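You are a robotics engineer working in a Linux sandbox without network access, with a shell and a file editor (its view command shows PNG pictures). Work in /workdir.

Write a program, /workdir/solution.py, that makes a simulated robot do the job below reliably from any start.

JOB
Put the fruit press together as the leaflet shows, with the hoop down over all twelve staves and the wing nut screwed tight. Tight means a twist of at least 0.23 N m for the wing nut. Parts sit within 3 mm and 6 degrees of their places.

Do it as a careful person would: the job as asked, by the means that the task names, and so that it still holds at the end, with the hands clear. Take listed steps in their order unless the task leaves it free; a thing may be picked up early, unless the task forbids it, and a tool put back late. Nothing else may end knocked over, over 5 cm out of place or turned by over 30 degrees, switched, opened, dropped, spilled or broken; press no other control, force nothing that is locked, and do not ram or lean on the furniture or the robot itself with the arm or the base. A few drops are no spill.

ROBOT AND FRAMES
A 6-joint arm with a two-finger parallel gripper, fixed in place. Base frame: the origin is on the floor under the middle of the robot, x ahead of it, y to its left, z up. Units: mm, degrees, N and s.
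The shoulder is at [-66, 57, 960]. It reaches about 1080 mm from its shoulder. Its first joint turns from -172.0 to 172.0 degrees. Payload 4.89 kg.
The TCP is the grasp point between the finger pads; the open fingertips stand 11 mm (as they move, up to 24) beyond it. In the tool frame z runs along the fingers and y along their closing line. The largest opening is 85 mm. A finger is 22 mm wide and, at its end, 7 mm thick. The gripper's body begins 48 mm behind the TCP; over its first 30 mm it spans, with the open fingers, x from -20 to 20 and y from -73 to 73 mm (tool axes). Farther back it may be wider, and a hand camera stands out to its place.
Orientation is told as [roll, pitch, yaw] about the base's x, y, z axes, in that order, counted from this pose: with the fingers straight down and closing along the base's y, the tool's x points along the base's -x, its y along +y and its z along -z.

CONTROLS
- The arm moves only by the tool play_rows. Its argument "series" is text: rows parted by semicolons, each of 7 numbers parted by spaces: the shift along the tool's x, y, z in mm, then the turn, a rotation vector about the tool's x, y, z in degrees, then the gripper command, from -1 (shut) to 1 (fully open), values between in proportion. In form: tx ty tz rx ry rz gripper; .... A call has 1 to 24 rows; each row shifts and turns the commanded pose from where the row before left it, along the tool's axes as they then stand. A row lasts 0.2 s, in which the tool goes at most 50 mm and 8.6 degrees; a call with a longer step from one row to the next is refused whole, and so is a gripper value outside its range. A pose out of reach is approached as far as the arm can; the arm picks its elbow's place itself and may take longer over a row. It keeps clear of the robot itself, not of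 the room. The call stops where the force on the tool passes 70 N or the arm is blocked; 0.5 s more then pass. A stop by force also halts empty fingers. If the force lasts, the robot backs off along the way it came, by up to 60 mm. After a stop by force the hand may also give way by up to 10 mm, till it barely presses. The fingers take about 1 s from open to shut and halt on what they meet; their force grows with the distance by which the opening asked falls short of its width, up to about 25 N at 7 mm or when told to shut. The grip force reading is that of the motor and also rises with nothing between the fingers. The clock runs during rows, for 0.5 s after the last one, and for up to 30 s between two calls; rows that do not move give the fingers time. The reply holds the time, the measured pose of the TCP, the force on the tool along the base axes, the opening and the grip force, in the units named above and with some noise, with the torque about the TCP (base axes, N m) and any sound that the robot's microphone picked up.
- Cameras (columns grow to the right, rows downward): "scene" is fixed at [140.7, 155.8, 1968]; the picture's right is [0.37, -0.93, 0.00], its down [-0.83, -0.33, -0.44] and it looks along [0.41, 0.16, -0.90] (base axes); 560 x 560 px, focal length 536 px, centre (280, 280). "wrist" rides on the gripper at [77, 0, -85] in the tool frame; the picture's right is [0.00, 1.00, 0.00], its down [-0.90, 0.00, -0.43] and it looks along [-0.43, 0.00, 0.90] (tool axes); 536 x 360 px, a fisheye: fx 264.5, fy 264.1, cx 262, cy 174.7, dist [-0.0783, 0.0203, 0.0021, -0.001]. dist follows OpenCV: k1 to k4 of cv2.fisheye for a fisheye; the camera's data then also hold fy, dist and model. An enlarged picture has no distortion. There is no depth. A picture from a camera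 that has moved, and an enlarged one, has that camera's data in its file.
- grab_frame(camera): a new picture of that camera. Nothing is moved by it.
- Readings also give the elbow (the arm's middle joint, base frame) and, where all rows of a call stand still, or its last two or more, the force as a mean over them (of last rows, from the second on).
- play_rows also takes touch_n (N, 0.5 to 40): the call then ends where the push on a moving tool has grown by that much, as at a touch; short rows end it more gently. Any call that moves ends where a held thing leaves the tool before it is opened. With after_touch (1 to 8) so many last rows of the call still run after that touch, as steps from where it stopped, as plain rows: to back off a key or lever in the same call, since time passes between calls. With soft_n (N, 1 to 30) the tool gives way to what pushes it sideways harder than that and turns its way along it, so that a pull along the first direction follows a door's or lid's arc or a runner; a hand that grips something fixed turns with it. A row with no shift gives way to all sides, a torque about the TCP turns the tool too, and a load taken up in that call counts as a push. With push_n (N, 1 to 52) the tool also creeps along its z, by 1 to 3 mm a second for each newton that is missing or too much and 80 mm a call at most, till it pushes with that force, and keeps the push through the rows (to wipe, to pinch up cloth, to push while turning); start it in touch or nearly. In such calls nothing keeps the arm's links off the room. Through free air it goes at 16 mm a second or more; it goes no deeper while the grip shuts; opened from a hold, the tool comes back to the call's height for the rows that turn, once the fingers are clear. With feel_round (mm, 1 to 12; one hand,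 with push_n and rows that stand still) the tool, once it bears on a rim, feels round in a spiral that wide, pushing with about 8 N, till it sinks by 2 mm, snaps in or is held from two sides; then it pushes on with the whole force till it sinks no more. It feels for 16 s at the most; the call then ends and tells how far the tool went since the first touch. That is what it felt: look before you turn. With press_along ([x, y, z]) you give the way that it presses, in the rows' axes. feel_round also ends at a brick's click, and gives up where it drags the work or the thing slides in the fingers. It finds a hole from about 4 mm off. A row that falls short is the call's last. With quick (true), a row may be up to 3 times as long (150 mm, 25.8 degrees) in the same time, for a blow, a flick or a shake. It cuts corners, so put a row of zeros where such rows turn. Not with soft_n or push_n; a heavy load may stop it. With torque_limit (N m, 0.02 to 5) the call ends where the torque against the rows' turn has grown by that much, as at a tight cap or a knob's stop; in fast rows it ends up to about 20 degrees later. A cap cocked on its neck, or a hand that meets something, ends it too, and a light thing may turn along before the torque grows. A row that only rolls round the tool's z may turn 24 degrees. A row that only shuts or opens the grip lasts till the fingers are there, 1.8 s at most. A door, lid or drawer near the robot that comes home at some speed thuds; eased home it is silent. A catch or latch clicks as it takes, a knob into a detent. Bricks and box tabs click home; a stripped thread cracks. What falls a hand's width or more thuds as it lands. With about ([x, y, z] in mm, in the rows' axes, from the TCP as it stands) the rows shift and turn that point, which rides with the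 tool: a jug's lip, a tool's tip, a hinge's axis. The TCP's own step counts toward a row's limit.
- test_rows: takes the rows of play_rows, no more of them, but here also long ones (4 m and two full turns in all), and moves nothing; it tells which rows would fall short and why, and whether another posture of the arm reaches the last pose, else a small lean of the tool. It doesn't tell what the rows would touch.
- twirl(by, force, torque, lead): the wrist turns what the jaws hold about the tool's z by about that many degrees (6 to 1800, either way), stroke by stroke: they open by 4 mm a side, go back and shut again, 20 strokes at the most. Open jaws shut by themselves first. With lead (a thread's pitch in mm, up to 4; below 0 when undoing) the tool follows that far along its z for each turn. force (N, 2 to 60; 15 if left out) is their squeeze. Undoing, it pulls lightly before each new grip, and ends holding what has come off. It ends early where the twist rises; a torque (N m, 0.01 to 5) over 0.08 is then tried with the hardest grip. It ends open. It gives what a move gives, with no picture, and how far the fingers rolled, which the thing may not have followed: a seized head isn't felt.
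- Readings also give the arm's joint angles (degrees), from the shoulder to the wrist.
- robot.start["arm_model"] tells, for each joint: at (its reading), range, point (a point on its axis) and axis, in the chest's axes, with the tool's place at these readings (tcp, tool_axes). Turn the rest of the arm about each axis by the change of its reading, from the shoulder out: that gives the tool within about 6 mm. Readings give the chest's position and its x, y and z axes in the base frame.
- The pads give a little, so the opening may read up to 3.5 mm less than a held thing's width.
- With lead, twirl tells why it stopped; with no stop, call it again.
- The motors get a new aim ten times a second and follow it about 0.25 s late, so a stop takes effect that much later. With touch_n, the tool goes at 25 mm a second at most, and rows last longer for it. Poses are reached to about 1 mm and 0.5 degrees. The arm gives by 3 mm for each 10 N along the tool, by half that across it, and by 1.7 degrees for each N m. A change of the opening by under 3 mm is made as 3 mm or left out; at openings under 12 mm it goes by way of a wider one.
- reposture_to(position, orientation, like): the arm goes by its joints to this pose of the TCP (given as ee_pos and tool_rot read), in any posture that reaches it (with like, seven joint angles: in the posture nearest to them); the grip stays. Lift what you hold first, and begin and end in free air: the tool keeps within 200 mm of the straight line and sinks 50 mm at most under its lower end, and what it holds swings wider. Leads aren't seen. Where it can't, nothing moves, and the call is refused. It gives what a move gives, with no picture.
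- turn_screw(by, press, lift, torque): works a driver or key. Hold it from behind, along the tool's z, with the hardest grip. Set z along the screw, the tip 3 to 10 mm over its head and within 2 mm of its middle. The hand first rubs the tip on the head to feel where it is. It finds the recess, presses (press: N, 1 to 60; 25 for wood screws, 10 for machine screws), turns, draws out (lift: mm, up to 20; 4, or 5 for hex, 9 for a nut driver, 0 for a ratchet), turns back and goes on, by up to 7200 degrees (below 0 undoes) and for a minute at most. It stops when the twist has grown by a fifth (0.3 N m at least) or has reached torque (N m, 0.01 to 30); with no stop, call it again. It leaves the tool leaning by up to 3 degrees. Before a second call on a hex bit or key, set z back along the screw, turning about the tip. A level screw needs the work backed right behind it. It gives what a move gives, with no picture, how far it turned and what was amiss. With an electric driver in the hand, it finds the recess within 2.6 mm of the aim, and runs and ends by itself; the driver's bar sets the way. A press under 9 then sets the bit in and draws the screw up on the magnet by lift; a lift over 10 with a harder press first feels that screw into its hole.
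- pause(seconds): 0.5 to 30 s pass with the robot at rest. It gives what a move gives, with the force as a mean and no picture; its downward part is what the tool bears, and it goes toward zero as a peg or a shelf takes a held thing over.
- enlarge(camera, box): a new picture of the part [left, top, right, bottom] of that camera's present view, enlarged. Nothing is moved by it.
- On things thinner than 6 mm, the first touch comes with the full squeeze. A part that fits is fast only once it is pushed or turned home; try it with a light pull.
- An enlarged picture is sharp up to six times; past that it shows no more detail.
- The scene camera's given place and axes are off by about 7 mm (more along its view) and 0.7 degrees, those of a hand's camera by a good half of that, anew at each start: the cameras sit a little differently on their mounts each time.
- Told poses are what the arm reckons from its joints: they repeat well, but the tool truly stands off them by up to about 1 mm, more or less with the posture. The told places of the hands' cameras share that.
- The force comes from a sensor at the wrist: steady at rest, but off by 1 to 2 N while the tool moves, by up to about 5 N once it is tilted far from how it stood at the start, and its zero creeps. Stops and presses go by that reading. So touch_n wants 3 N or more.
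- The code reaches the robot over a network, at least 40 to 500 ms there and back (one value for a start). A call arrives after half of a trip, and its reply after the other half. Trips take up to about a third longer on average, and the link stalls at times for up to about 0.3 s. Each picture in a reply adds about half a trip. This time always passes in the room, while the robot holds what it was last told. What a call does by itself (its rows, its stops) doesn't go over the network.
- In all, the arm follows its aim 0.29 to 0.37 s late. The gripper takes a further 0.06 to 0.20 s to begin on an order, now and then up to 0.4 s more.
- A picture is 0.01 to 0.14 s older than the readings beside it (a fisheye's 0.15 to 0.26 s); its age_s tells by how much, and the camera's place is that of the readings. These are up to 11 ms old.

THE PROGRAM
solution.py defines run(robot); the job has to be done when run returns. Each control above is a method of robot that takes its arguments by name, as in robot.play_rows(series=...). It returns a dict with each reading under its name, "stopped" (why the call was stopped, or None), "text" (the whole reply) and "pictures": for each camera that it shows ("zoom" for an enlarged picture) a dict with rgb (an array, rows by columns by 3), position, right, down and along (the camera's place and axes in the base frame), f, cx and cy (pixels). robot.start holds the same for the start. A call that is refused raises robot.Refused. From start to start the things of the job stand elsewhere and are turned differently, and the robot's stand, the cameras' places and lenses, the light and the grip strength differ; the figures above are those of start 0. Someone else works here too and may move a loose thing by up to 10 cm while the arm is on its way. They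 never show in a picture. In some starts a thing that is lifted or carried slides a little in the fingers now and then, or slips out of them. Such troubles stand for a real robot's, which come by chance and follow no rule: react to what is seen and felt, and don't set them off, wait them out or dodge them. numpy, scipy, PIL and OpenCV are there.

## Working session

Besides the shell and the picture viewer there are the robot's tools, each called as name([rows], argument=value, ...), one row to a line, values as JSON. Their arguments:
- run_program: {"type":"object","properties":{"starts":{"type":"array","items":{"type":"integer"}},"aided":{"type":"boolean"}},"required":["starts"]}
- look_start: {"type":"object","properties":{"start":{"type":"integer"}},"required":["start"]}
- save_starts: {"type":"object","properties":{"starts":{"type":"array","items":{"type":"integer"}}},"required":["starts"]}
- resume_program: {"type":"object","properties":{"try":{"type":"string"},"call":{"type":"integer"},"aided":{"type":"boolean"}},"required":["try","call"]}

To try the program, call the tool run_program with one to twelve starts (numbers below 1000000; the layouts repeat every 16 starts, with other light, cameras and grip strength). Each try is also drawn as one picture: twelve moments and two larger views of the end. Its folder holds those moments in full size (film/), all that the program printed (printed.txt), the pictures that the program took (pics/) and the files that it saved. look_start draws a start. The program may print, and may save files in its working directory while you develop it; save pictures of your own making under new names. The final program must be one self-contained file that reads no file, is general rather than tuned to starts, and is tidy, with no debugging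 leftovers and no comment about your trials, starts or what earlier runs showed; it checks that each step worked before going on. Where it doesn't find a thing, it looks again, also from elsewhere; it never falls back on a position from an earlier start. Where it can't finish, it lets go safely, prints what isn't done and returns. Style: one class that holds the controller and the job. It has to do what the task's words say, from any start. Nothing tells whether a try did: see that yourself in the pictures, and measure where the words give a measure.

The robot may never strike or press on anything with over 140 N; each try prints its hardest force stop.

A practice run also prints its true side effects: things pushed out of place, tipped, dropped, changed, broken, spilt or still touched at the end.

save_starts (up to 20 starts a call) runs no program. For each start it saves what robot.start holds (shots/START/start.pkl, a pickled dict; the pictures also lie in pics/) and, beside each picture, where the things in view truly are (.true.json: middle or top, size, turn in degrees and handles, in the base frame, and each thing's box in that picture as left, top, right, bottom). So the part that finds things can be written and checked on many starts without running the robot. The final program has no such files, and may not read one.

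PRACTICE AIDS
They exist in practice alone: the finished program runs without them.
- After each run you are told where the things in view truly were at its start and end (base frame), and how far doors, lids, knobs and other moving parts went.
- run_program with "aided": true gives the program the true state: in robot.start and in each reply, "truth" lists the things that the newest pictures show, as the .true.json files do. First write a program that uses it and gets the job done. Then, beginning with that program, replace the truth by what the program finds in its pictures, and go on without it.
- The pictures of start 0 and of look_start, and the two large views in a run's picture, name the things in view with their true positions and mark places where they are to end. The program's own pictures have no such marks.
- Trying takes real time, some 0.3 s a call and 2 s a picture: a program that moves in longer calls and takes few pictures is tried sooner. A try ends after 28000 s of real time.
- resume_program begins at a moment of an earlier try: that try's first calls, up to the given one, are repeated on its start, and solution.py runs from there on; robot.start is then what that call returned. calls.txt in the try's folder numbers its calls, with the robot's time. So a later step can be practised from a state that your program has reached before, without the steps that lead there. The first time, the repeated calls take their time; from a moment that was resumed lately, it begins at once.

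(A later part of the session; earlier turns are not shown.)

```bash
cd /workdir && sed -n 1,480p src/b_robot.py
```

```text
# --------------------------------------------------------------------------- hand and arm

DOWNWARD = np.diag([-1.0, 1.0, -1.0])
OPEN = 85.0


def pointing(yaw, tilt):
    """The tool's axes: fingers down, the hand leaning by tilt to its camera's side, which is -x
    at yaw 0."""
    return turn([0, 0, yaw]) @ turn([0, -tilt, 0]) @ DOWNWARD


def fingertip(width):
    """How far the fingertips stand beyond the TCP."""
    return np.sqrt(57.5 ** 2 - (width / 2 - 5.5) ** 2) - 33


@lru_cache(maxsize=None)
def hand_solids(width):
    half, tip = width / 2, fingertip(width)
    crank = np.radians(30) - np.arcsin((half - 5.5) / 57.5)
    knuckle = np.array([30.6 + 32 * np.cos(crank), -84 + 32 * np.sin(crank)])
    finger = [(-11, 11, half, half + 7.5, tip - 38, tip), (-11, 11, half, half + 14, tip - 45, tip - 16),
              (-14, 14, half + 2, half + 31, tip - 58, tip - 33), (-14, 14, 25, knuckle[0], -92, -72)]
    finger += [(-14, 14, y - 7, y + 7, z - 7, z + 7)
               for y, z in np.linspace(knuckle, [half + 25.5, tip - 52], 5)]
    finger += [(-20, 20, y - 6, y + 6, z - 7, z + 7)
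               for y, z in np.linspace([12.7, -78], [half + 7, tip - 45], 5)]
    return finger + [(x0, x1, -y1, -y0, z0, z1) for x0, x1, y0, y1, z0, z1 in finger] + [
        (-20, 20, -32, 32, -80, -52), (0, 38, -242, -75), (62, 103, -14, 14, -116, -76),
        (30, 70, -14, 14, -135, -100), (-70, -38, -15, 15, -128, -88)]


@lru_cache(maxsize=None)
def hand_skin(width):
    return skin(hand_solids(width), 9.0)


def read_arm(start):
    """The arm's joints, without the one that does not move."""
    model = {name: np.array(value) for name, value in start["arm_model"].items()}
    moving = np.linalg.norm(model["axis"], axis=1) > 0.5
    return SimpleNamespace(
        chest=frame(start["chest position"], np.array(start["chest axes"]).T), moving=moving,
        at=model["at"][moving], points=model["point"][moving], axes=model["axis"][moving],
        limits=model["range"][moving] + [14, -14], tool=frame(model["tcp"], model["tool_axes"].T))


def chain(arm, angles):
    """The joints' points and axes and the tool's pose at these angles."""
    pose, points, axes = arm.chest, [], []
    for point, axis, angle in zip(arm.points, arm.axes, angles - arm.at):
        points.append(carry(pose, point))
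        axes.append(pose[:3, :3] @ axis)
        rotation = turn(axis * angle)
        pose = pose @ frame(point - rotation @ point, rotation)
    return np.array(points), np.array(axes), pose @ arm.tool


def polar(arm, point):
    """A point's distance and bearing from the arm's first axis."""
    x, y = np.asarray(point)[:2] - carry(arm.chest, arm.points[0])[:2]
    return np.hypot(x, y), np.degrees(np.arctan2(y, x))


def wrist_yaw(arm, pose):
    """The tool's yaw, counted so that the last joint stays within its range."""
    neutral = polar(arm, pose[:3, 3])[1] - 15
    return neutral + wrap(yaw_of(pose) - neutral)


def posture(arm, pose):
    """The joint angles that reach the pose well within their ranges, or None."""
    home = arm.chest @ arm.tool
    swing = polar(arm, pose[:3, 3])[1] - polar(arm, home[:3, 3])[1]
    angles = arm.at + [swing, 0, 0, 0, 0, swing - wrist_yaw(arm, pose) + wrist_yaw(arm, home)]
    for _ in range(14):
        points, axes, tool = chain(arm, angles)
        miss = np.r_[pose[:3, 3] - tool[:3, 3], 5 * turn_vector(pose[:3, :3] @ tool[:3, :3].T)]
        if np.linalg.norm(miss) < 1:
            return angles if 30 < abs(angles[4]) < 150 else None
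        slopes = np.c_[np.radians(np.cross(axes, tool[:3, 3] - points)), 5 * axes]
        step = np.linalg.solve(slopes @ slopes.T + 0.02 * np.eye(6), slopes @ miss)
        angles = np.clip(angles + step / max(1, np.abs(step).max() / 25), *arm.limits.T)
    return None


def wrist_points(arm, angles):
    """Points along the middle of the forearm and the wrist."""
    points, axes, _ = chain(arm, angles)
    corners = [*points[2:5], points[5] - 100 * axes[5]]
    return np.vstack([np.linspace(a, b, 6) for a, b in zip(corners, corners[1:])])


def keep_shoulder_off(arm, edge):
    """Limits the first joint, so that the shoulder's housing stays short of the table's edge at x."""
    reach = (edge - 15 - carry(arm.chest, arm.points[0])[0]) / 190
    arm.limits[0, 0] = -np.degrees(np.arcsin(np.clip(reach, 0.58, 1)))


def steps_between(start, goal, length, angle):
    """Poses from start to goal in a straight line, no farther apart than this length and angle."""
    shift, twist = goal[:3, 3] - start[:3, 3], turn_vector(start[:3, :3].T @ goal[:3, :3])
    count = int(max(np.linalg.norm(shift) / length, np.linalg.norm(twist) / angle)) + 1
    return [frame(start[:3, 3] + shift * i / count, start[:3, :3] @ turn(twist * i / count))
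            for i in range(1, count + 1)]


def series(start, poses, opening):
    """The rows that lead from start through the poses."""
    changes = [inverse(before) @ after for before, after in zip([start, *poses], poses)]
    rows = [[*change[:3, 3], *turn_vector(change[:3, :3]), 2 * opening / OPEN - 1] for change in changes]
    return "; ".join(" ".join(f"{value:.4f}" for value in row) for row in rows)


# ---------------------------------------------------------------------------------- the job

def grips(width, opening, height, tilts, yaws=range(0, 360, 15), back=0.0, side=0.0):
    """Ways to hold a part, each with the tool's pose on it. They are given by the part's width,
    the opening on the way to it, the height of the fingers' lowest corner over its underside, the
    hand's tilts and yaws, and how far the fingertips stand from its axis, away from the camera
    and along the closing line."""
    found = []
    for yaw, tilt in product(yaws, tilts):
        rotation = pointing(0, tilt)
        tips = np.array([back, side, height + 11 * abs(np.sin(np.radians(tilt)))])
        pose = upright([0, 0, 0], yaw) @ frame(tips - fingertip(width) * rotation[:, 2], rotation)
        found.append(SimpleNamespace(width=width, opening=opening, pose=pose))
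    return found


def overturned(kind):
    """A part's pose on itself, upside down."""
    return frame([0, 0, SHAPES[kind].height], turn([180, 0, 0]))


def righting_grips():
    """Ways to hold a fallen stave near either end, by which it can be stood on its other end."""
    found = []
    for (width, depth, yaws), (reach, play), height, tilt in product(
            ((26, 10, (90, 270)), (10, 26, (0, 180))), ((9, 14), (8, 7)), (50, 75), range(-75, 61, 15)):
        back = np.sign(tilt) * (reach - depth / 2 - 11 * np.cos(np.radians(tilt)))
        found += grips(width, width + play, height, [tilt], yaws, back)
    found = [grip for grip in found if carry(grip.pose, hand_skin(grip.opening))[:, 2].min() > 22]
    return found + [SimpleNamespace(width=grip.width, opening=grip.opening, pose=overturned("stave") @ grip.pose)
                    for grip in found]


def step(name, kind, seat, entry, grips):
    """A step of the leaflet: the part's seat on the pan and the height at which it is threaded.
    The nut comes to rest on the thread, over its seat."""
    return SimpleNamespace(name=name, kind=kind, seat=seat, entry=entry, grips=grips,
                           rest=seat[2, 3] + 9.5 * (kind == "nut"))


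def leaflet():
    def on_spindle(name, kind, z, grips):
        return step(name, kind, upright([0, 0, z]), SPINDLE_TOP, grips)

    steps = [on_spindle("strainer disc", "strainer", PAN_FLOOR, grips(24, 44, 5.5, (40,), back=5)),
             on_spindle("ram", "ram", 45, grips(42, 62, 65, (30, 35), back=5))]
    for i in range(12):
        seat = upright([0, 0, 0], 90 + 30 * i) @ upright([SOCKET_RADIUS, 0, PAN_FLOOR], 90)
        steps.append(step(f"stave {i + 1}", "stave", seat, SOCKET_TOP, grips(10, 28, 80, (25,), (0, 180), back=5)))
    steps.append(step("hoop", "hoop", upright([0, 0, 134]), 147, grips(5, 20, 16.5, (0, 10), side=71.5)))
    for i, tilts in enumerate([(28, 35), (10, 25, 35), (10, 25, 35)]):
        steps.append(on_spindle(f"block {i + 1}", "block", 135 + 18 * i, grips(54, 70, 2, tilts, back=7)))
    steps.append(on_spindle("washer", "washer", 189, grips(40, 56, 1.5, (0, 10, 25))))
    steps.append(on_spindle("wing nut", "nut", 199, grips(28, 44, 4, (0, 8, 15, 25), (0, 28, 152, 180, 208, 332))))
    return steps


def loose_part(kind, pose, score=1.0, views=(), stray=False):
    """A part that is not seated, with the views that show it and the grips that have failed on it.
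    A stray one may lie any way, and on top of other things."""
    return SimpleNamespace(kind=kind, pose=pose, score=score, views=list(views), stray=stray, balked=[])


def middle_of(part):
    return carry(part.pose, [0, 0, SHAPES[part.kind].height / 2])


def surface(kind, pose):
    return carry(pose, skin(SHAPES[kind].solids, 12))


def fallen(part):
    return part.kind == "stave" and lean_of(part.pose) > 8


def hover(part, grip):
    """The tool's pose from which it comes down to the grip, square to the closing line."""
    goal = part.pose @ grip.pose
    way = np.array([0, 0, 1]) - goal[2, 1] * goal[:3, 1]
    depth = surface(part.kind, part.pose)[:, 2].max() - carry(goal, hand_skin(grip.width))[:, 2].min()
    return shifted(goal, way / way[2] * (depth + (90 if fallen(part) else 22)))


def overlap(part, other):
    """Whether two parts would be in the same place."""
    if part.stray or other.stray:
        return np.linalg.norm(middle_of(part) - middle_of(other)) < 12
    return apart(part.pose, other.pose) < 0.6 * (SHAPES[part.kind].radius + SHAPES[other.kind].radius)


def wall(x, y, z, half_width, height=600):
    """A body that leans back from a line on the table, as the leaflet does."""
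    return frame([x, y, z], turn([0, 20, 0])), [(0, 200, -half_width, half_width, -100, height)]


SEEN, LIKELY = 0.42, 0.32
TIGHT = 0.45
PROBES = ((0, 0), (0, 0), (1, 0), (-1, 0), (0, 1), (0, -1), (2, 0), (-2, 0), (0, 0), (3, 0), (-3, 0))
SMALL = ("block", "washer", "nut")
YAWS = {"pan": np.arange(0, 30, 5.0), "stave": np.arange(0, 180, 15.0), "nut": np.arange(0, 180, 12.0)}


class Stuck(Exception):
    """The job cannot go on."""


class Slipped(Exception):
    """The held part has left the fingers."""


class FruitPress:
    """Drives the robot and assembles the press."""

    def __init__(self, robot):
        self.robot = robot
        self.arm = read_arm(robot.start)
        keep_shoulder_off(self.arm, 0)
        self.note(robot.start)
        self.aim, self.opening = self.tool, OPEN
        self.lens = make_view(robot.start["pictures"]["wrist"])
        self.camera = inverse(self.tool) @ self.lens.told
        self.mount = np.zeros(6)
        self.level = self.arm.chest[2, 3] - 60
        self.pan = None
        self.steps = leaflet()
        self.loose, self.seated = [], []
        self.vacant, self.spills, self.ghosts = [], [], []
        self.rails, self.board, self.leaflet = [], [], []
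        self.held = None

    # ------------------------------------------------------------------------------ motion

    def note(self, reply):
        rotation = Rotation.from_euler("xyz", reply["tool_rot"], degrees=True).as_matrix()
        self.tool = frame(reply["ee_pos"], rotation @ DOWNWARD)
        self.width = reply["gripper_width"]
        self.force, self.moment = np.array(reply["force"]), np.array(reply["moment"])
        self.angles = np.array(reply["joint angles"])[self.arm.moving]

    def play(self, poses, **options):
        """Moves through the poses; tells whether the last one was reached."""
        for first in range(0, len(poses), 24):
            batch = poses[first:first + 24]
            reply = self.robot.play_rows(series=series(self.aim, batch, self.opening), **options)
            self.aim = batch[-1]
            self.note(reply)
            short = reply["stopped"] or np.linalg.norm(self.tool[:3, 3] - self.aim[:3, 3]) > 8
            if short:
                self.aim = self.tool
            if self.held and self.width < 0.6 * self.held.width:
                self.held, self.opening = None, self.held.grip.opening
                raise Slipped
            if short:
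                return False
        return True

    def go(self, *goals, stride=35.0, **options):
        """Moves in straight lines through the goals and comes to rest."""
        poses = []
        for start, goal in zip([self.aim, *goals], goals):
            poses += steps_between(start, goal, stride, 8.0)
        return self.play(poses + [goals[-1]] * 2, **options)

    def set_jaws(self, opening):
        self.opening = opening
        self.play([self.aim] * 3)

    def within_reach(self, pose):
        """The nearest pose on the same bearing that the arm reaches."""
        radius, bearing = polar(self.arm, pose[:3, 3])
        way = turn([0, 0, bearing]) @ [np.sign(500 - radius), 0, 0]
        for length in range(0, 400, 15):
            if posture(self.arm, shifted(pose, way * length)) is not None:
                return shifted(pose, way * length)
        return pose

    def overhead(self, pose):
        """The pose raised till the hand and what it holds pass over the spindle and the leaflet."""
        points = hand_skin(10 if self.held else self.opening)
        if self.held:
            points = np.vstack([points, surface(self.held.kind, self.held.pose)])
        lowest = carry(pose, np.vstack([points, hand_skin(10)]))[:, 2].min()
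        pose = shifted(pose, [0, 0, max(self.level + SPINDLE_TOP + 20 - lowest, 0)])
        while distance(self.leaflet, carry(pose, points)).min() < 12:
            pose = shifted(pose, [0, 0, 15])
        return pose

    def route(self, goal, *onward):
        """A way up, across over everything and down to the goal, from which the arm gets on to
        the onward poses as well; None if there is none."""
        rise, fall = (self.within_reach(self.overhead(pose)) for pose in (self.aim, goal))
        first, last = posture(self.arm, rise), posture(self.arm, fall)
        if last is None:
            return None
        first = self.angles if first is None else first
        count = int(max(apart(rise, fall) / 100, np.abs(last - first).max() / 23)) + 1
        for bulge in (0, 12, 25) if count > 1 else (0,):
            across = [first + share * (last - first) + bulge * np.sin(np.pi * share) * np.array([0, 1, -1, 0, 0, 0])
                      for share in np.arange(1, count) / count]
            way = [rise, *(self.within_reach(self.overhead(chain(self.arm, angles)[2])) for angles in across),
                   fall, goal]
            if "would fall short" not in self.robot.test_rows(series=series(self.aim, [*way, *onward], OPEN)):
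                return way
        return None

    def travel(self, plans):
        """Takes the first plan that the arm can follow. A plan is a goal and poses that have to be
        within reach from there. Returns the plan's number once at its goal, else None."""
        for number, plan in enumerate(islice(plans, 12)):
            way = self.route(*plan)
            if way:
                return number if self.go(*way, stride=40.0) else None
        return None

    # ------------------------------------------------------------------------------ seeing

    def look(self, point, radius):
        """An enlarged picture of the surroundings of a point."""
        camera = nudged(self.tool @ self.camera, self.mount)
        half = max(45.0, self.lens.f * np.arctan(radius / np.linalg.norm(point - camera[:3, 3])))
        size = np.array(self.lens.rgb.shape[1::-1])
        middle = np.clip(project(self.lens, point, camera), 0, size)
        box = np.r_[np.maximum(middle - half, 0), np.minimum(middle + half, size)]
        picture = self.robot.enlarge(camera="wrist", box=[int(v) for v in box])["pictures"]["zoom"]
        return make_view(picture, self.mount, [(self.tool, hand_solids(round(self.width)))])

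    def vantages(self, point, away, slant, swing, aside):
        """Poses from which the camera sees the point, best first. It comes from the robot's side,
        swung round from there and slanting as asked, as far as the arm's reach allows."""
        bearing, sight = polar(self.arm, point)[1] + swing, turn([0, -18, 0])[:, 2]
        point = point + turn([0, 0, bearing]) @ [0, aside, 0]
        options = product(range(-10, 50, 5), range(-90, 91, 30))
        for other, veer in sorted(options, key=lambda option: abs(option[0] - slant) + 0.7 * abs(option[1])):
            rotation = pointing(bearing + veer, other - 18)
            pose = self.overhead(frame(point - rotation @ (self.camera[:3, 3] + away * sight), rotation))
            if posture(self.arm, pose) is not None:
                yield [pose]

    def view_of(self, point, radius, away, slant=10, swing=0, aside=0):
        self.travel(self.vantages(point, away, slant, swing, aside))
        view = self.look(point, radius)
        view.spot, view.half = point, radius
        return view

    def press_bodies(self):
        bodies = [(self.pan, SHAPES["pan"].solids + SHAPES["spout"].solids)]
        return bodies + [(self.pan @ done.seat, SHAPES[done.kind].solids) for done in self.seated]

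    def bodies(self, without=None):
        """The press, the rack's rails and the loose parts."""
        return self.press_bodies() + self.rails + [(part.pose, SHAPES[part.kind].solids)
                                                   for part in self.loose if part is not without]

    # ----------------------------------------------------------------------------- the pan

    def spot_pan(self, view, centre, half, levels, others=()):
        """The pan's likeliest pose in one view, with its support."""
        options = [(0.0, None)]
        for _, rough in scan(view, "pan", centre, half, levels, YAWS["pan"], pixel=2.5, count=2):
            nearby = rough[2, 3] + np.array([-6, 0, 6])
            for _, pose in scan(view, "pan", rough[:3, 3], 8, nearby, YAWS["pan"], count=1):
                bodies = [(pose @ seat, solids) for seat, solids in others]
                pose = fit([view], "pan", pose, [3, 3, 6, 0, 0, 3], bodies)
                options.append((support([view], "pan", pose, bodies), pose))
        return max(options, key=lambda option: option[0])

    def calibrate(self, rough):
        """Measures the pan and the camera's mount from all round; tells whether the views agree."""
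        views, poses = [], []
        for stand in ((330, 10, -75), (300, 15, -20, -150), (260, 35, -10), (300, 15, 20, 150), (280, 25, 70)):
            view = self.view_of(carry(rough, [0, 0, 70]), 140, *stand)
            score, pose = self.spot_pan(view, rough[:3, 3], 110, [rough[2, 3]])
            if score > SEEN:
                views, poses, rough = views + [view], poses + [pose], pose
        if len(views) < 4:
            return False
        slopes = np.vstack([np.c_[np.eye(3), -view.told[:3, :3]] for view in views] + [0.2 * np.eye(6)[3:]])
        places = np.r_[np.concatenate([pose[:3, 3] for pose in poses]), np.zeros(3)]
        solution = np.linalg.lstsq(slopes, places, rcond=None)[0]
        mount = np.r_[solution[3:], np.zeros(3)]
        for view in views:
            view.pose = nudged(view.told, mount)
        pan = fit(views, "pan", upright(solution[:3], yaw_of(rough)), [3, 3, 5, 0, 0, 3],
                  reaches=(2.0, 1.4, 1.0, 0.7, 0.5), mount=mount)
        if min(support([view], "pan", pan) for view in views) < SEEN:
            return False
        self.mount, self.level = mount, pan[2, 3]
        self.pan = max((pan @ upright([0, 0, 0], angle) for angle in range(0, 360, 30)),
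                       key=lambda pose: support(views, "spout", pose))
        self.leaflet = [wall(pan[0, 3] + 120, pan[1, 3], self.level, 235, 310)]
        keep_shoulder_off(self.arm, pan[0, 3] - 235)
        return True

    def find_pan(self):
        for x, y in ((500, 250), (500, -100), (450, 600), (320, 250), (680, 250), (680, -100), (650, 550)):
            spot = carry(self.arm.chest, [x, y, self.level - self.arm.chest[2, 3]])
            view = self.view_of(spot, 300, 440)
            score, rough = self.spot_pan(view, spot, 220, self.level + np.arange(-60, 61, 12))
            if score > SEEN and (self.calibrate(rough) or self.calibrate(rough)):
                return
        raise Stuck("the pan was not found")

    def hiding_pan(self):
        """What may hide the pan: the seated parts and the held one."""
        held = [(self.tool @ self.held.pose, SHAPES[self.held.kind].solids)] if self.held else []
        return self.press_bodies()[1:] + held

    def track_pan(self, view):
        """Measures the pan anew; tells whether the view shows it where it was."""
        expected = upright([*self.pan[:2, 3], self.level], yaw_of(self.pan))
        score, pose = refine([view], "pan", expected, [1.5, 1.5, 0.3, 0, 0, 0.8], self.hiding_pan())
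        if score > SEEN:
            self.pan = pose
        return score > SEEN

    def refind_pan(self):
        """Finds the pan after it was moved, and returns the view that shows it."""
        seated = [(done.seat, SHAPES[done.kind].solids) for done in self.seated]
        for swing in (0, 60, -60, 30):
            view = self.view_of(carry(self.pan, [0, 0, 60]), 240, 420, 10, swing)
            score, pose = self.spot_pan(view, self.pan[:3, 3], 130, [self.level], seated)
            if score > LIKELY:
                self.pan = max((upright([*pose[:2, 3], self.level], yaw_of(pose) + angle)
                                for angle in range(0, 360, 30)),
                               key=lambda pan: support([view], "spout", pan)
                               - abs(wrap(yaw_of(pan) - yaw_of(self.pan))) / 200)
                if self.track_pan(view):
                    return view
        raise Stuck("the pan is no longer to be seen")

    # ---------------------------------------------------------------------- the loose parts

    def refit(self, views, kind, pose, others):
        """The support and pose of a part near this pose: on the table, on a board or, if it is
        small, leaning on a board's edge."""
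        twist = 4 if kind in YAWS else 0
        flat = [upright([*pose[:2, 3], self.level + rise], yaw_of(pose)) for rise in (0, BOARD, BOARD / 2)]
        options = [refine(views, kind, start, [2.5, 2.5, 0.4, 0, 0, twist], others, tries=1) for start in flat[:2]]
        score, found = max(options, key=lambda option: option[0])
        leans = lean_of(pose) > 3
        if kind in SMALL and (leans or score < 0.7):
            rival, leaning = refine(views, kind, pose if leans else flat[2], [2, 2, 2, 8, 8, twist],
                                    others, np.array([0, 0, SHAPES[kind].height]))
            if lean_of(leaning) > 5 and rival > score + (0.06 if len(views) > 1 or not leans else -0.2):
                return rival, leaning
        return score, found

    def remeasure(self, part, view):
        """Measures a part anew with one more view; tells whether that bears it out."""
        views, others = part.views + [view], self.bodies(part)
        if part.stray:
            part.pose = fit(views, part.kind, part.pose, [2, 2, 2, 2, 2, 4 * (part.kind in YAWS)], others,
                            pivot=np.array([0, 0, SHAPES[part.kind].height / 2]))
        else:
            part.pose = self.refit(views, part.kind, part.pose, others)[1]
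        part.views = views
        return not self.refuted(part, [view])

    def refuted(self, part, views):
        """Whether the views should show the part, and do not."""
        others = self.bodies(part)
        shown = sum(len(outline(view, part.kind, part.pose, others)[0]) for view in views)
        return shown > 25 * len(views) and support(views, part.kind, part.pose, others) < LIKELY
```

```bash
cd /workdir && sed -n 481,920p src/b_robot.py
```

```text
    def forget(self, *parts):
        self.loose = [other for other in self.loose if all(other is not part for part in parts)]

    def missing(self, kind):
        """Whether fewer loose parts of this kind are known than are still needed."""
        return sum(part.kind == kind for part in self.loose) < sum(
            step.kind == kind for step in self.steps[len(self.seated):])

    def admit(self, parts, least):
        """Notes the best of these finds as far as they are missing. Where a find has proved false
        before, it takes more support."""
        for part in sorted(parts, key=lambda part: -part.score):
            doubt = sum(np.linalg.norm(middle_of(ghost) - middle_of(part)) < 8 for ghost in self.ghosts)
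            if part.score > least + 0.06 * doubt and self.missing(part.kind) and not any(
                    overlap(other, part) for other in self.loose):
                self.loose.append(part)

    def take_stock(self, views, kinds):
        """Searches the views for parts of these kinds that stand on the table or on a board, and
        notes those that two views bear out. A single kind is searched for more keenly."""
        press, found, keen = self.press_bodies(), [], len(kinds) == 1
        for kind in kinds:
            guesses = [loose_part(kind, pose, score) for view in views for score, pose in scan(
                view, kind, view.spot, view.half, self.level + np.array([0, BOARD]), YAWS.get(kind, (0.0,)),
                count=24 if keen or kind == "stave" else 6)
                if score > (0.28 if keen else 0.38) and apart(pose, self.pan) > 100]
            tried = []
            for guess in sorted(guesses, key=lambda guess: -guess.score):
                showing = [view for view in views if len(outline(view, kind, guess.pose, press)[0]) > 15
                           and apart(frame(view.spot), guess.pose) < 1.2 * view.half]
                taken = any(part.score > 0.55 and overlap(part, guess) for part in found + self.loose)
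                if len(showing) > 1 and not taken and len(tried) < 40 and all(
                        apart(guess.pose, pose) > 5 for pose in tried):
                    tried.append(guess.pose)
                    guess.score, guess.pose = self.refit(showing, kind, guess.pose, press)
                    found.append(guess)
        self.admit(found, LIKELY)

    def survey(self, kinds, forward=0, swing=0):
        """Sweeps the table to both sides of the pan."""
        spots = [self.pan[:3, 3] + [forward - 20, side, 0] for side in np.arange(-440, 500, 155)]
        if self.tool[1, 3] > self.pan[1, 3]:
            spots.reverse()
        self.take_stock([self.view_of(spot, 240, 400, 5, swing) for spot in spots], kinds)

    def hunt(self, place):
        """Looks from all round at a place where parts may have been moved or have fallen."""
        spot = np.r_[place[:2], self.level + 20]
        views = [self.view_of(spot, 200, 380, *stand) for stand in ((30, -80), (30, 0), (0, 0), (30, 80))]
        if apart(self.pan, frame(spot)) < 200 and not self.track_pan(views[2]):
            self.refind_pan()
        self.forget(*(part for part in self.loose
                      if apart(part.pose, frame(spot)) < 170 and self.refuted(part, views)))
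        for kind in filter(self.missing, SHAPES):
            if kind == "stave":
                found = find_staves(views, spot - [230, 230, 24], spot + [230, 230, 180], self.bodies())
                self.admit([loose_part(kind, pose if pose[2, 2] > 0 else pose @ overturned(kind), score, views, True)
                            for score, pose in found], SEEN)
            else:
                self.take_stock(views, [kind])

    def search(self, kind):
        """Searches ever more widely for a kind of part, and yields after each stage."""
        for place in self.spills[::-1]:
            yield self.hunt(place)
        for forward, swing in ((0, 0), (110, 40), (-110, -40), (60, -60)):
            yield self.survey([kind], forward, swing)
            for side in (440, 220, 0, -220, -440) if forward == 0 else (330, 110, -110, -330):
                yield self.hunt(self.pan[:3, 3] + [forward, side, 0])

    def review(self, part):
        """Looks at a part and at its neighbours, and searches for those that have moved. Tells
        whether the part is where it was."""
        view = self.view_of(middle_of(part), 110 if part.kind == "stave" else 190, 330)
        gone = []
        for other in self.loose:
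            if other is part or (other.kind != "stave" and not other.stray
                                 and apart(other.pose, part.pose) < view.half):
                other.views = []
                if not self.remeasure(other, view):
                    gone.append(other)
        if apart(self.pan, part.pose) < view.half + 40 and not self.track_pan(view):
            self.refind_pan()
        self.forget(*gone)
        self.ghosts += gone
        for other in gone:
            if self.missing(other.kind):
                self.hunt(middle_of(other))
        return any(other is part for other in self.loose)

    def note_surroundings(self):
        """Notes the staves' rack, the leaflet behind it and the pan, and the table's edge before it."""
        staves = [part.pose for part in self.loose if part.kind == "stave"]
        staves = [pose for pose in staves if sum(apart(pose, other) < 66 for other in staves) > 2]
        if len(staves) > 8:
            x, y = (np.sort([pose[axis, 3] for pose in staves])[[1, -2]].mean() for axis in (0, 1))
            rack = frame([x, y, self.level + BOARD])
            self.rails, self.board = [(rack, RACK_RAILS)], [(rack, RACK_BOARD)]
            self.leaflet = [wall(x + 150, y - 295, self.level, 202, 310)]
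            keep_shoulder_off(self.arm, x - 202)

    # ------------------------------------------------------------------------------ picking

    def room(self, tool, opening, bodies, floor):
        """How far the hand and the wrist stay from the bodies; minus infinity if the arm does not
        reach the pose, or the fingers would go below the floor."""
        hand = carry(tool, hand_skin(opening))
        angles = posture(self.arm, tool) if hand[:, 2].min() > floor - 1 else None
        if angles is None:
            return -np.inf
        bodies = [body for body in bodies if apart(body[0], tool) < 380] + self.leaflet
        wrist, back = wrist_points(self.arm, angles), hand[hand_skin(opening)[:, 2] < -50]
        return min(distance(bodies, hand).min(), back[:, 2].min() - floor,
                   min(distance(bodies, wrist).min(), wrist[:, 2].min() - floor) - 58)

    def awkwardness(self, start, goal, opening, bodies, floor):
        """Small for a way down with room around it, on which the hand comes from the robot's side."""
        room = np.inf
        for pose in [goal, *steps_between(goal, start, 50, 8)]:
            room = room if room == -np.inf else min(room, self.room(pose, opening, bodies, floor))
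        return 1000 * (room < -1) + 3 * max(0, 18 - room) + 0.1 * (180 - lean_of(goal)) \
            + 0.06 * abs(wrap(yaw_of(goal) - 0.7 * polar(self.arm, goal[:3, 3])[1]))

    def obstacles(self, part):
        """What the hand has to keep off when it takes this part, and the level on which that lies."""
        points = surface(part.kind, part.pose)
        floor = points[:, 2].min()
        behind = wall(max(self.leaflet[0][0][0, 3], points[:, 0].max() + 8), part.pose[1, 3], self.level, 2000)
        return self.bodies(part) + [behind] + self.board * int(floor < self.level + 4), floor

    def rate(self, part, grips):
        """The grips that the arm can take on the part and their costs, best first. Grips like
        those that have failed on it count as worse."""
        bodies, floor = self.obstacles(part)
        options = []
        for grip in grips:
            goal = part.pose @ grip.pose
            if abs(goal[2, 1]) < 0.57 and lean_of(goal) > 120:
                failures = sum((np.abs(np.diag(goal.T @ failed))[1:3] > [0.9, 0.98]).sum() for failed in part.balked)
                cost = self.awkwardness(hover(part, grip), goal, grip.opening, bodies, floor)
                options.append((cost + 50 * failures + 15 * (grip.opening - grip.width < 10), grip))
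        return sorted((option for option in options if option[0] < np.inf), key=lambda option: option[0])

    def take(self, part, grips):
        """Goes over the part, measures it from there and grasps it; tells whether it is in the hand."""
        grips = [grip for _, grip in self.rate(part, grips)]
        self.opening = grips[0].opening if grips else OPEN
        chosen = self.travel([hover(part, grip), part.pose @ grip.pose] for grip in grips)
        if chosen is None:
            part.balked.append(self.tool)
            return False
        before, model = part.pose, SHAPES[part.kind]
        if not self.remeasure(part, self.look(middle_of(part), max(model.radius, model.height / 2) + 20)):
            self.forget(part)
            self.ghosts.append(part)
            self.hunt(middle_of(part))
            return False
        turned = np.linalg.norm(turn_vector(before[:3, :3].T @ part.pose[:3, :3]))
        return turned < 12 and self.grasp(part, grips[chosen])

    def grasp(self, part, grip):
        """Comes down on the part, grips and lifts it; tells whether it is in the hand."""
        goal, start = part.pose @ grip.pose, hover(part, grip)
        self.opening = grip.opening
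        self.go(start)
        if not self.go(goal, touch_n=5) and self.tool[2, 3] < goal[2, 3] + 4:
            self.go(shifted(self.aim, [0, 0, 2]))
        if self.tool[2, 3] < goal[2, 3] + 6.5:
            self.set_jaws(0)
            if abs(self.width - grip.width + 1) < 3.5:
                taken = inverse(self.tool) @ part.pose
                taken = taken if taken[2, 2] < 0 else taken @ overturned(part.kind)
                self.held = SimpleNamespace(kind=part.kind, pose=taken, taken=taken, width=self.width, grip=grip)
                self.forget(part)
                if part.kind != "stave":
                    self.vacant.append(part)
                if self.go(start, touch_n=12 if fallen(part) else 40):
                    return True
                self.held = None
                self.loose.append(part)
            self.set_jaws(grip.opening)
        part.balked.append(goal)
        self.go(start, stride=12)
        return False

    def set_down(self):
        """Stands the held part on a free, flat place from which it or a wider part has been taken.
        Returns it as a loose part."""
        held, bodies, options = self.held, self.bodies(), []
        for spot, yaw in product(self.vacant, range(0, 360, 30)):
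            place = upright(spot.pose[:3, 3], yaw)
            goal = place @ inverse(held.pose)
            unfit = spot.stray + lean_of(spot.pose) / 5 + (SHAPES[spot.kind].radius < SHAPES[held.kind].radius) \
                + 3 * (distance(bodies, surface(held.kind, place)).min() < 10)
            options.append((500 * unfit + self.awkwardness(
                shifted(goal, [0, 0, 45]), goal, held.grip.opening, bodies, place[2, 3]), goal))
        goals = [goal for _, goal in sorted(options, key=lambda option: option[0])]
        chosen = self.travel([shifted(goal, [0, 0, 45]), goal] for goal in goals)
        if chosen is None:
            raise Stuck(f"the {held.kind} cannot be set down")
        if self.go(shifted(goals[chosen], [0, 0, 6]), touch_n=5):
            self.play([shifted(goals[chosen], [0, 0, z]) for z in np.arange(5, -16, -1.5)], touch_n=4)
        pose = self.tool @ held.pose
        self.release()
        self.loose.append(loose_part(held.kind, upright(pose[:3, 3], yaw_of(pose))))
        return self.loose[-1]

    def pick(self, step):
        """Takes up a loose part for this step. Stray ones come first, as they may be in the way;
        a fallen stave is stood up before."""
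        search = self.search(step.kind)
        for _ in range(50):
            parts = [part for part in self.loose if part.kind == step.kind]
            if not parts:
                if next(search, "ended"):
                    raise Stuck(f"no {step.kind} was found")
                continue
            part = min(parts, key=lambda part: (len(part.balked) // 3, not part.stray, part.score < SEEN - 0.04,
                                                polar(self.arm, part.pose[:3, 3])[0]))
            if len(part.balked) > 8:
                break
            if fallen(part) and self.take(part, righting_grips()):
                part = self.set_down()
            if not fallen(part) and (part.stray or self.review(part)) and self.take(part, step.grips):
                return
        raise Stuck(f"the {step.name} could not be taken up")

    # ------------------------------------------------------------------------------ placing

    def over_seat(self, step, yaw, z):
        """The tool's pose that holds the part upright over its seat, with its underside at z."""
        return self.pan @ upright([*step.seat[:2, 3], z], yaw) @ inverse(self.held.pose)

    def bring(self, step):
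        """Takes the held part over its seat, turned so that the hand has most room. Returns the
        part's yaw on the pan, or None."""
        bodies, seat = self.bodies()[len(self.seated) + 1:], step.seat[2, 3]
        yaws = yaw_of(step.seat) + np.array([0, 180]) if step.kind == "stave" else np.arange(0, 360, 15)
        yaws = sorted(yaws, key=lambda yaw: self.awkwardness(
            *(self.over_seat(step, yaw, z) for z in (step.entry + 20, seat)),
            self.held.grip.opening, bodies, self.level))
        chosen = self.travel([self.over_seat(step, yaw, z) for z in (SPINDLE_TOP + 25, seat - 15)] for yaw in yaws)
        return None if chosen is None else yaws[chosen]

    def measure_held(self):
        """Measures how the part lies in the fingers, through which it may have slid."""
        kind, pose = self.held.kind, self.tool @ self.held.taken
        height = SHAPES[kind].height
        view = self.look(carry(pose, [0, 0, height / 2 - 5]), max(SHAPES[kind].radius, height / 2) + 20)
        spread = {"stave": [0.4, 0.7, 2, 0.5, 1, 0.5], "hoop": [1.5, 1, 2, 2, 2, 0],
                  "nut": [1.5, 0.7, 2, 1, 2, 3]}.get(kind, [1.5, 0.7, 2, 0.7, 2, 0])
        pivot = carry(inverse(pose) @ self.tool, [0, 0, 15])
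        score, pose = max((refine([view], kind.replace("stave", "held stave"), shifted(pose, [0, 0, -slide]),
                                  spread, self.press_bodies(), pivot)
                           for slide in range(0, 29 if height > 50 else 15, 7)), key=lambda option: option[0])
        if score > LIKELY:
            self.held.pose = inverse(self.tool) @ pose

    def measure_pan(self, step):
        """Measures the pan from where the hand stands; tells whether it was where it had been."""
        return self.track_pan(self.look(carry(self.pan, [*step.seat[:2, 3] / 2, SOCKET_TOP]), 110))

    def rise(self, step, pose):
        """How far a part with this pose stands over the place where it should come to rest."""
        return pose[2, 3] - self.pan[2, 3] - step.rest

    def lower(self, step, yaw, probe):
        """Lowers the held part by touch, slowly through its entry; tells whether it went in."""
        aside = (self.pan @ upright([0, 0, 0], yaw))[:3, :2] @ probe * (1.3 if step.kind == "stave" else 2.2)
        heights = [*np.arange(4, -4, -1.0) + step.entry, *np.linspace(step.entry - 4, step.rest - 15, 8)]
        poses = [shifted(self.over_seat(step, yaw, z), aside) for z in heights]
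        if self.go(shifted(poses[0], [0, 0, 8]), poses[0], touch_n=6):
            self.play(poses, touch_n=5)
        depth, gap = step.entry - step.rest, self.rise(step, self.tool @ self.held.pose)
        if 2.5 < gap < depth - 6:
            self.go(poses[-1], touch_n=12)
        return self.rise(step, self.tool @ self.held.pose) < np.clip(depth - 8, 4, 10)

    def place(self, step):
        """Sets the held part on its seat. Where it catches, it is lifted, measured anew and tried
        a little aside. Tells whether it got there."""
        for probe in PROBES:
            yaw = self.bring(step)
            if yaw is None:
                continue
            self.measure_held()
            if not self.measure_pan(step):
                self.refind_pan()
            elif self.lower(step, yaw, probe):
                return True
        return False

    def release(self, opening=None):
        opening, self.held = opening or self.held.grip.width + 10, None
        self.set_jaws(opening)
        self.go(shifted(self.aim, [0, 0, 25]), stride=12)

    def locate(self, step):
        """Looks at the press; returns the step's part if it is on or over its seat, else None."""
        slant, rises, yaws, spread = 20, (0, 12), [0], [0.5, 0.5, 3, 0, 0, 0]
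        if step.kind == "stave":
            slant, rises, spread = 40, [0], [0.5, 0.5, 0.3, 0.8, 0.8, 0]
        elif step.kind == "hoop":
            spread[3:5] = 2, 2
        elif step.kind == "nut":
            yaws, spread[5] = range(0, 180, 20), 4
        for swing in (0, 70, -70):
            view = self.view_of(carry(self.pan, [0, 0, 100]), 125, 300, slant, swing)
            if not self.track_pan(view):
                view = self.refind_pan()
            others = self.press_bodies()[:len(self.seated)]
            score, pose = max((refine([view], step.kind, self.pan @ step.seat @ upright([0, 0, rise], yaw),
                                      spread, others) for rise, yaw in product(rises, yaws)),
                              key=lambda option: option[0])
            if score > SEEN:
                return loose_part(step.kind, pose, score, [view], True)
        return None

    def fit_in(self, step):
        """Brings a part to the step's seat and checks that it is there; the nut only to the thread.
        Returns the part's pose."""
        for _ in range(10):
            with suppress(Slipped):
                self.pick(step)
                if not self.place(step):
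                    self.set_down()
                    continue
                self.release()
            place = self.tool[:3, 3]
            self.seated.append(step)
            part = self.locate(step)
            if part and self.rise(step, part.pose) < 4:
                return part.pose
            self.seated.pop()
            if part:
                self.loose.append(part)
            else:
                self.spills.append(place)
                self.hunt(place)
        raise Stuck(f"the {step.name} could not be seated")

    # ----------------------------------------------------------------------------- the nut

    def roll(self, angle, stride, lead=0.0, **options):
        """Screws the hand along its own axis, clockwise from above if the angle is positive."""
        angles = np.linspace(0, angle, int(np.ceil(abs(angle) / stride)) + 1)[1:]
        return self.play([self.aim @ upright([0, 0, lead * done / 360], done) for done in angles], **options)

    def true_up(self, position):
        """Takes the free hand to this position; side loads draw the commanded pose off its aim."""
        goal = frame(position, self.aim[:3, :3])
        if np.linalg.norm(self.tool[:3, 3] - position) > 1.2 or abs(wrap(yaw_of(self.tool) - yaw_of(goal))) > 1.2:
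            self.aim = self.tool
            self.go(goal)

    def spin(self, start, first_turn):
        """Turns the gripped nut on by half turns; tells whether it has met resistance."""
        for angle in [first_turn] + [180] * 7:
            if not self.roll(angle, 20, lead=4, torque_limit=0.12):
                return True
            self.set_jaws(80)
            self.roll(-180, 23, lead=4)
            self.true_up(start[:3, 3])
            self.set_jaws(0)
        return False

    def twist(self, idle, span):
        """Turns the gripped nut slowly on, the fingers coming to bear on its wings; tells whether
        it got tight within this span."""
        while span > 0:
            lack = TIGHT - (self.moment[2] - idle)
            if lack < 0:
                return True
            angle = np.clip(1.5 + lack / 0.08, 2, 6)
            self.roll(angle, 2)
            span -= angle
        return False

    def tighten(self, step, nut):
        """Screws the nut down and twists it tight."""
        last_yaw = polar(self.arm, nut[:3, 3])[1] - 75
        snug = False
        for _ in range(10):
            down = self.rise(step, nut) < -5.5
            first_turn = (yaw_of(nut) - last_yaw) % 180
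            grip = step.grips[0]
            start = upright([*self.pan[:2, 3], self.level + step.seat[2, 3] + 4], last_yaw + first_turn) @ grip.pose
            self.opening = grip.opening
            if self.travel([[shifted(start, [0, 0, 45])]]) is None:
                continue
            if self.go(start, touch_n=5):
                self.true_up(start[:3, 3])
            idle = self.moment[2]
            self.set_jaws(0)
            tight = False
            if snug and down:
                tight = self.twist(idle, first_turn + 90)
            elif snug:
                self.roll(first_turn - 210, 20, torque_limit=0.3)
                snug = False
            else:
                snug = self.spin(start, first_turn + 1)
            self.release(grip.opening + 10)
            seen = self.locate(step)
            if seen is None:
                raise Stuck("the wing nut is no longer to be seen on the spindle")
            nut = seen.pose
            if tight and self.rise(step, nut) < -5.5:
                return
        raise Stuck("the wing nut did not get tight")

    # ----------------------------------------------------------------------------- the job

    def withdraw(self):
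        """Puts down what is still held, and takes the open hand up and clear of the press."""
        with suppress(Slipped, Stuck, self.robot.Refused):
            if self.held:
                self.set_down()
        self.held, self.opening = None, max(self.width, self.opening)
        self.go(shifted(self.overhead(self.aim), [0, 0, 30]))

    def assemble(self):
        try:
            if self.pan is None:
                self.find_pan()
                self.survey(dict.fromkeys(step.kind for step in self.steps))
                self.note_surroundings()
            for step in self.steps[len(self.seated):]:
                pose = self.fit_in(step)
            self.tighten(self.steps[-1], pose)
            print("The press is assembled and its wing nut is tight.")
        except (Stuck, self.robot.Refused) as trouble:
            undone = [step.name for step in self.steps[len(self.seated):]] + ["tightening the wing nut"]
            print(f"Stopped: {trouble}. Not done: {', '.join(undone)}.")
        self.withdraw()


def run(robot):
    FruitPress(robot).assemble()
```

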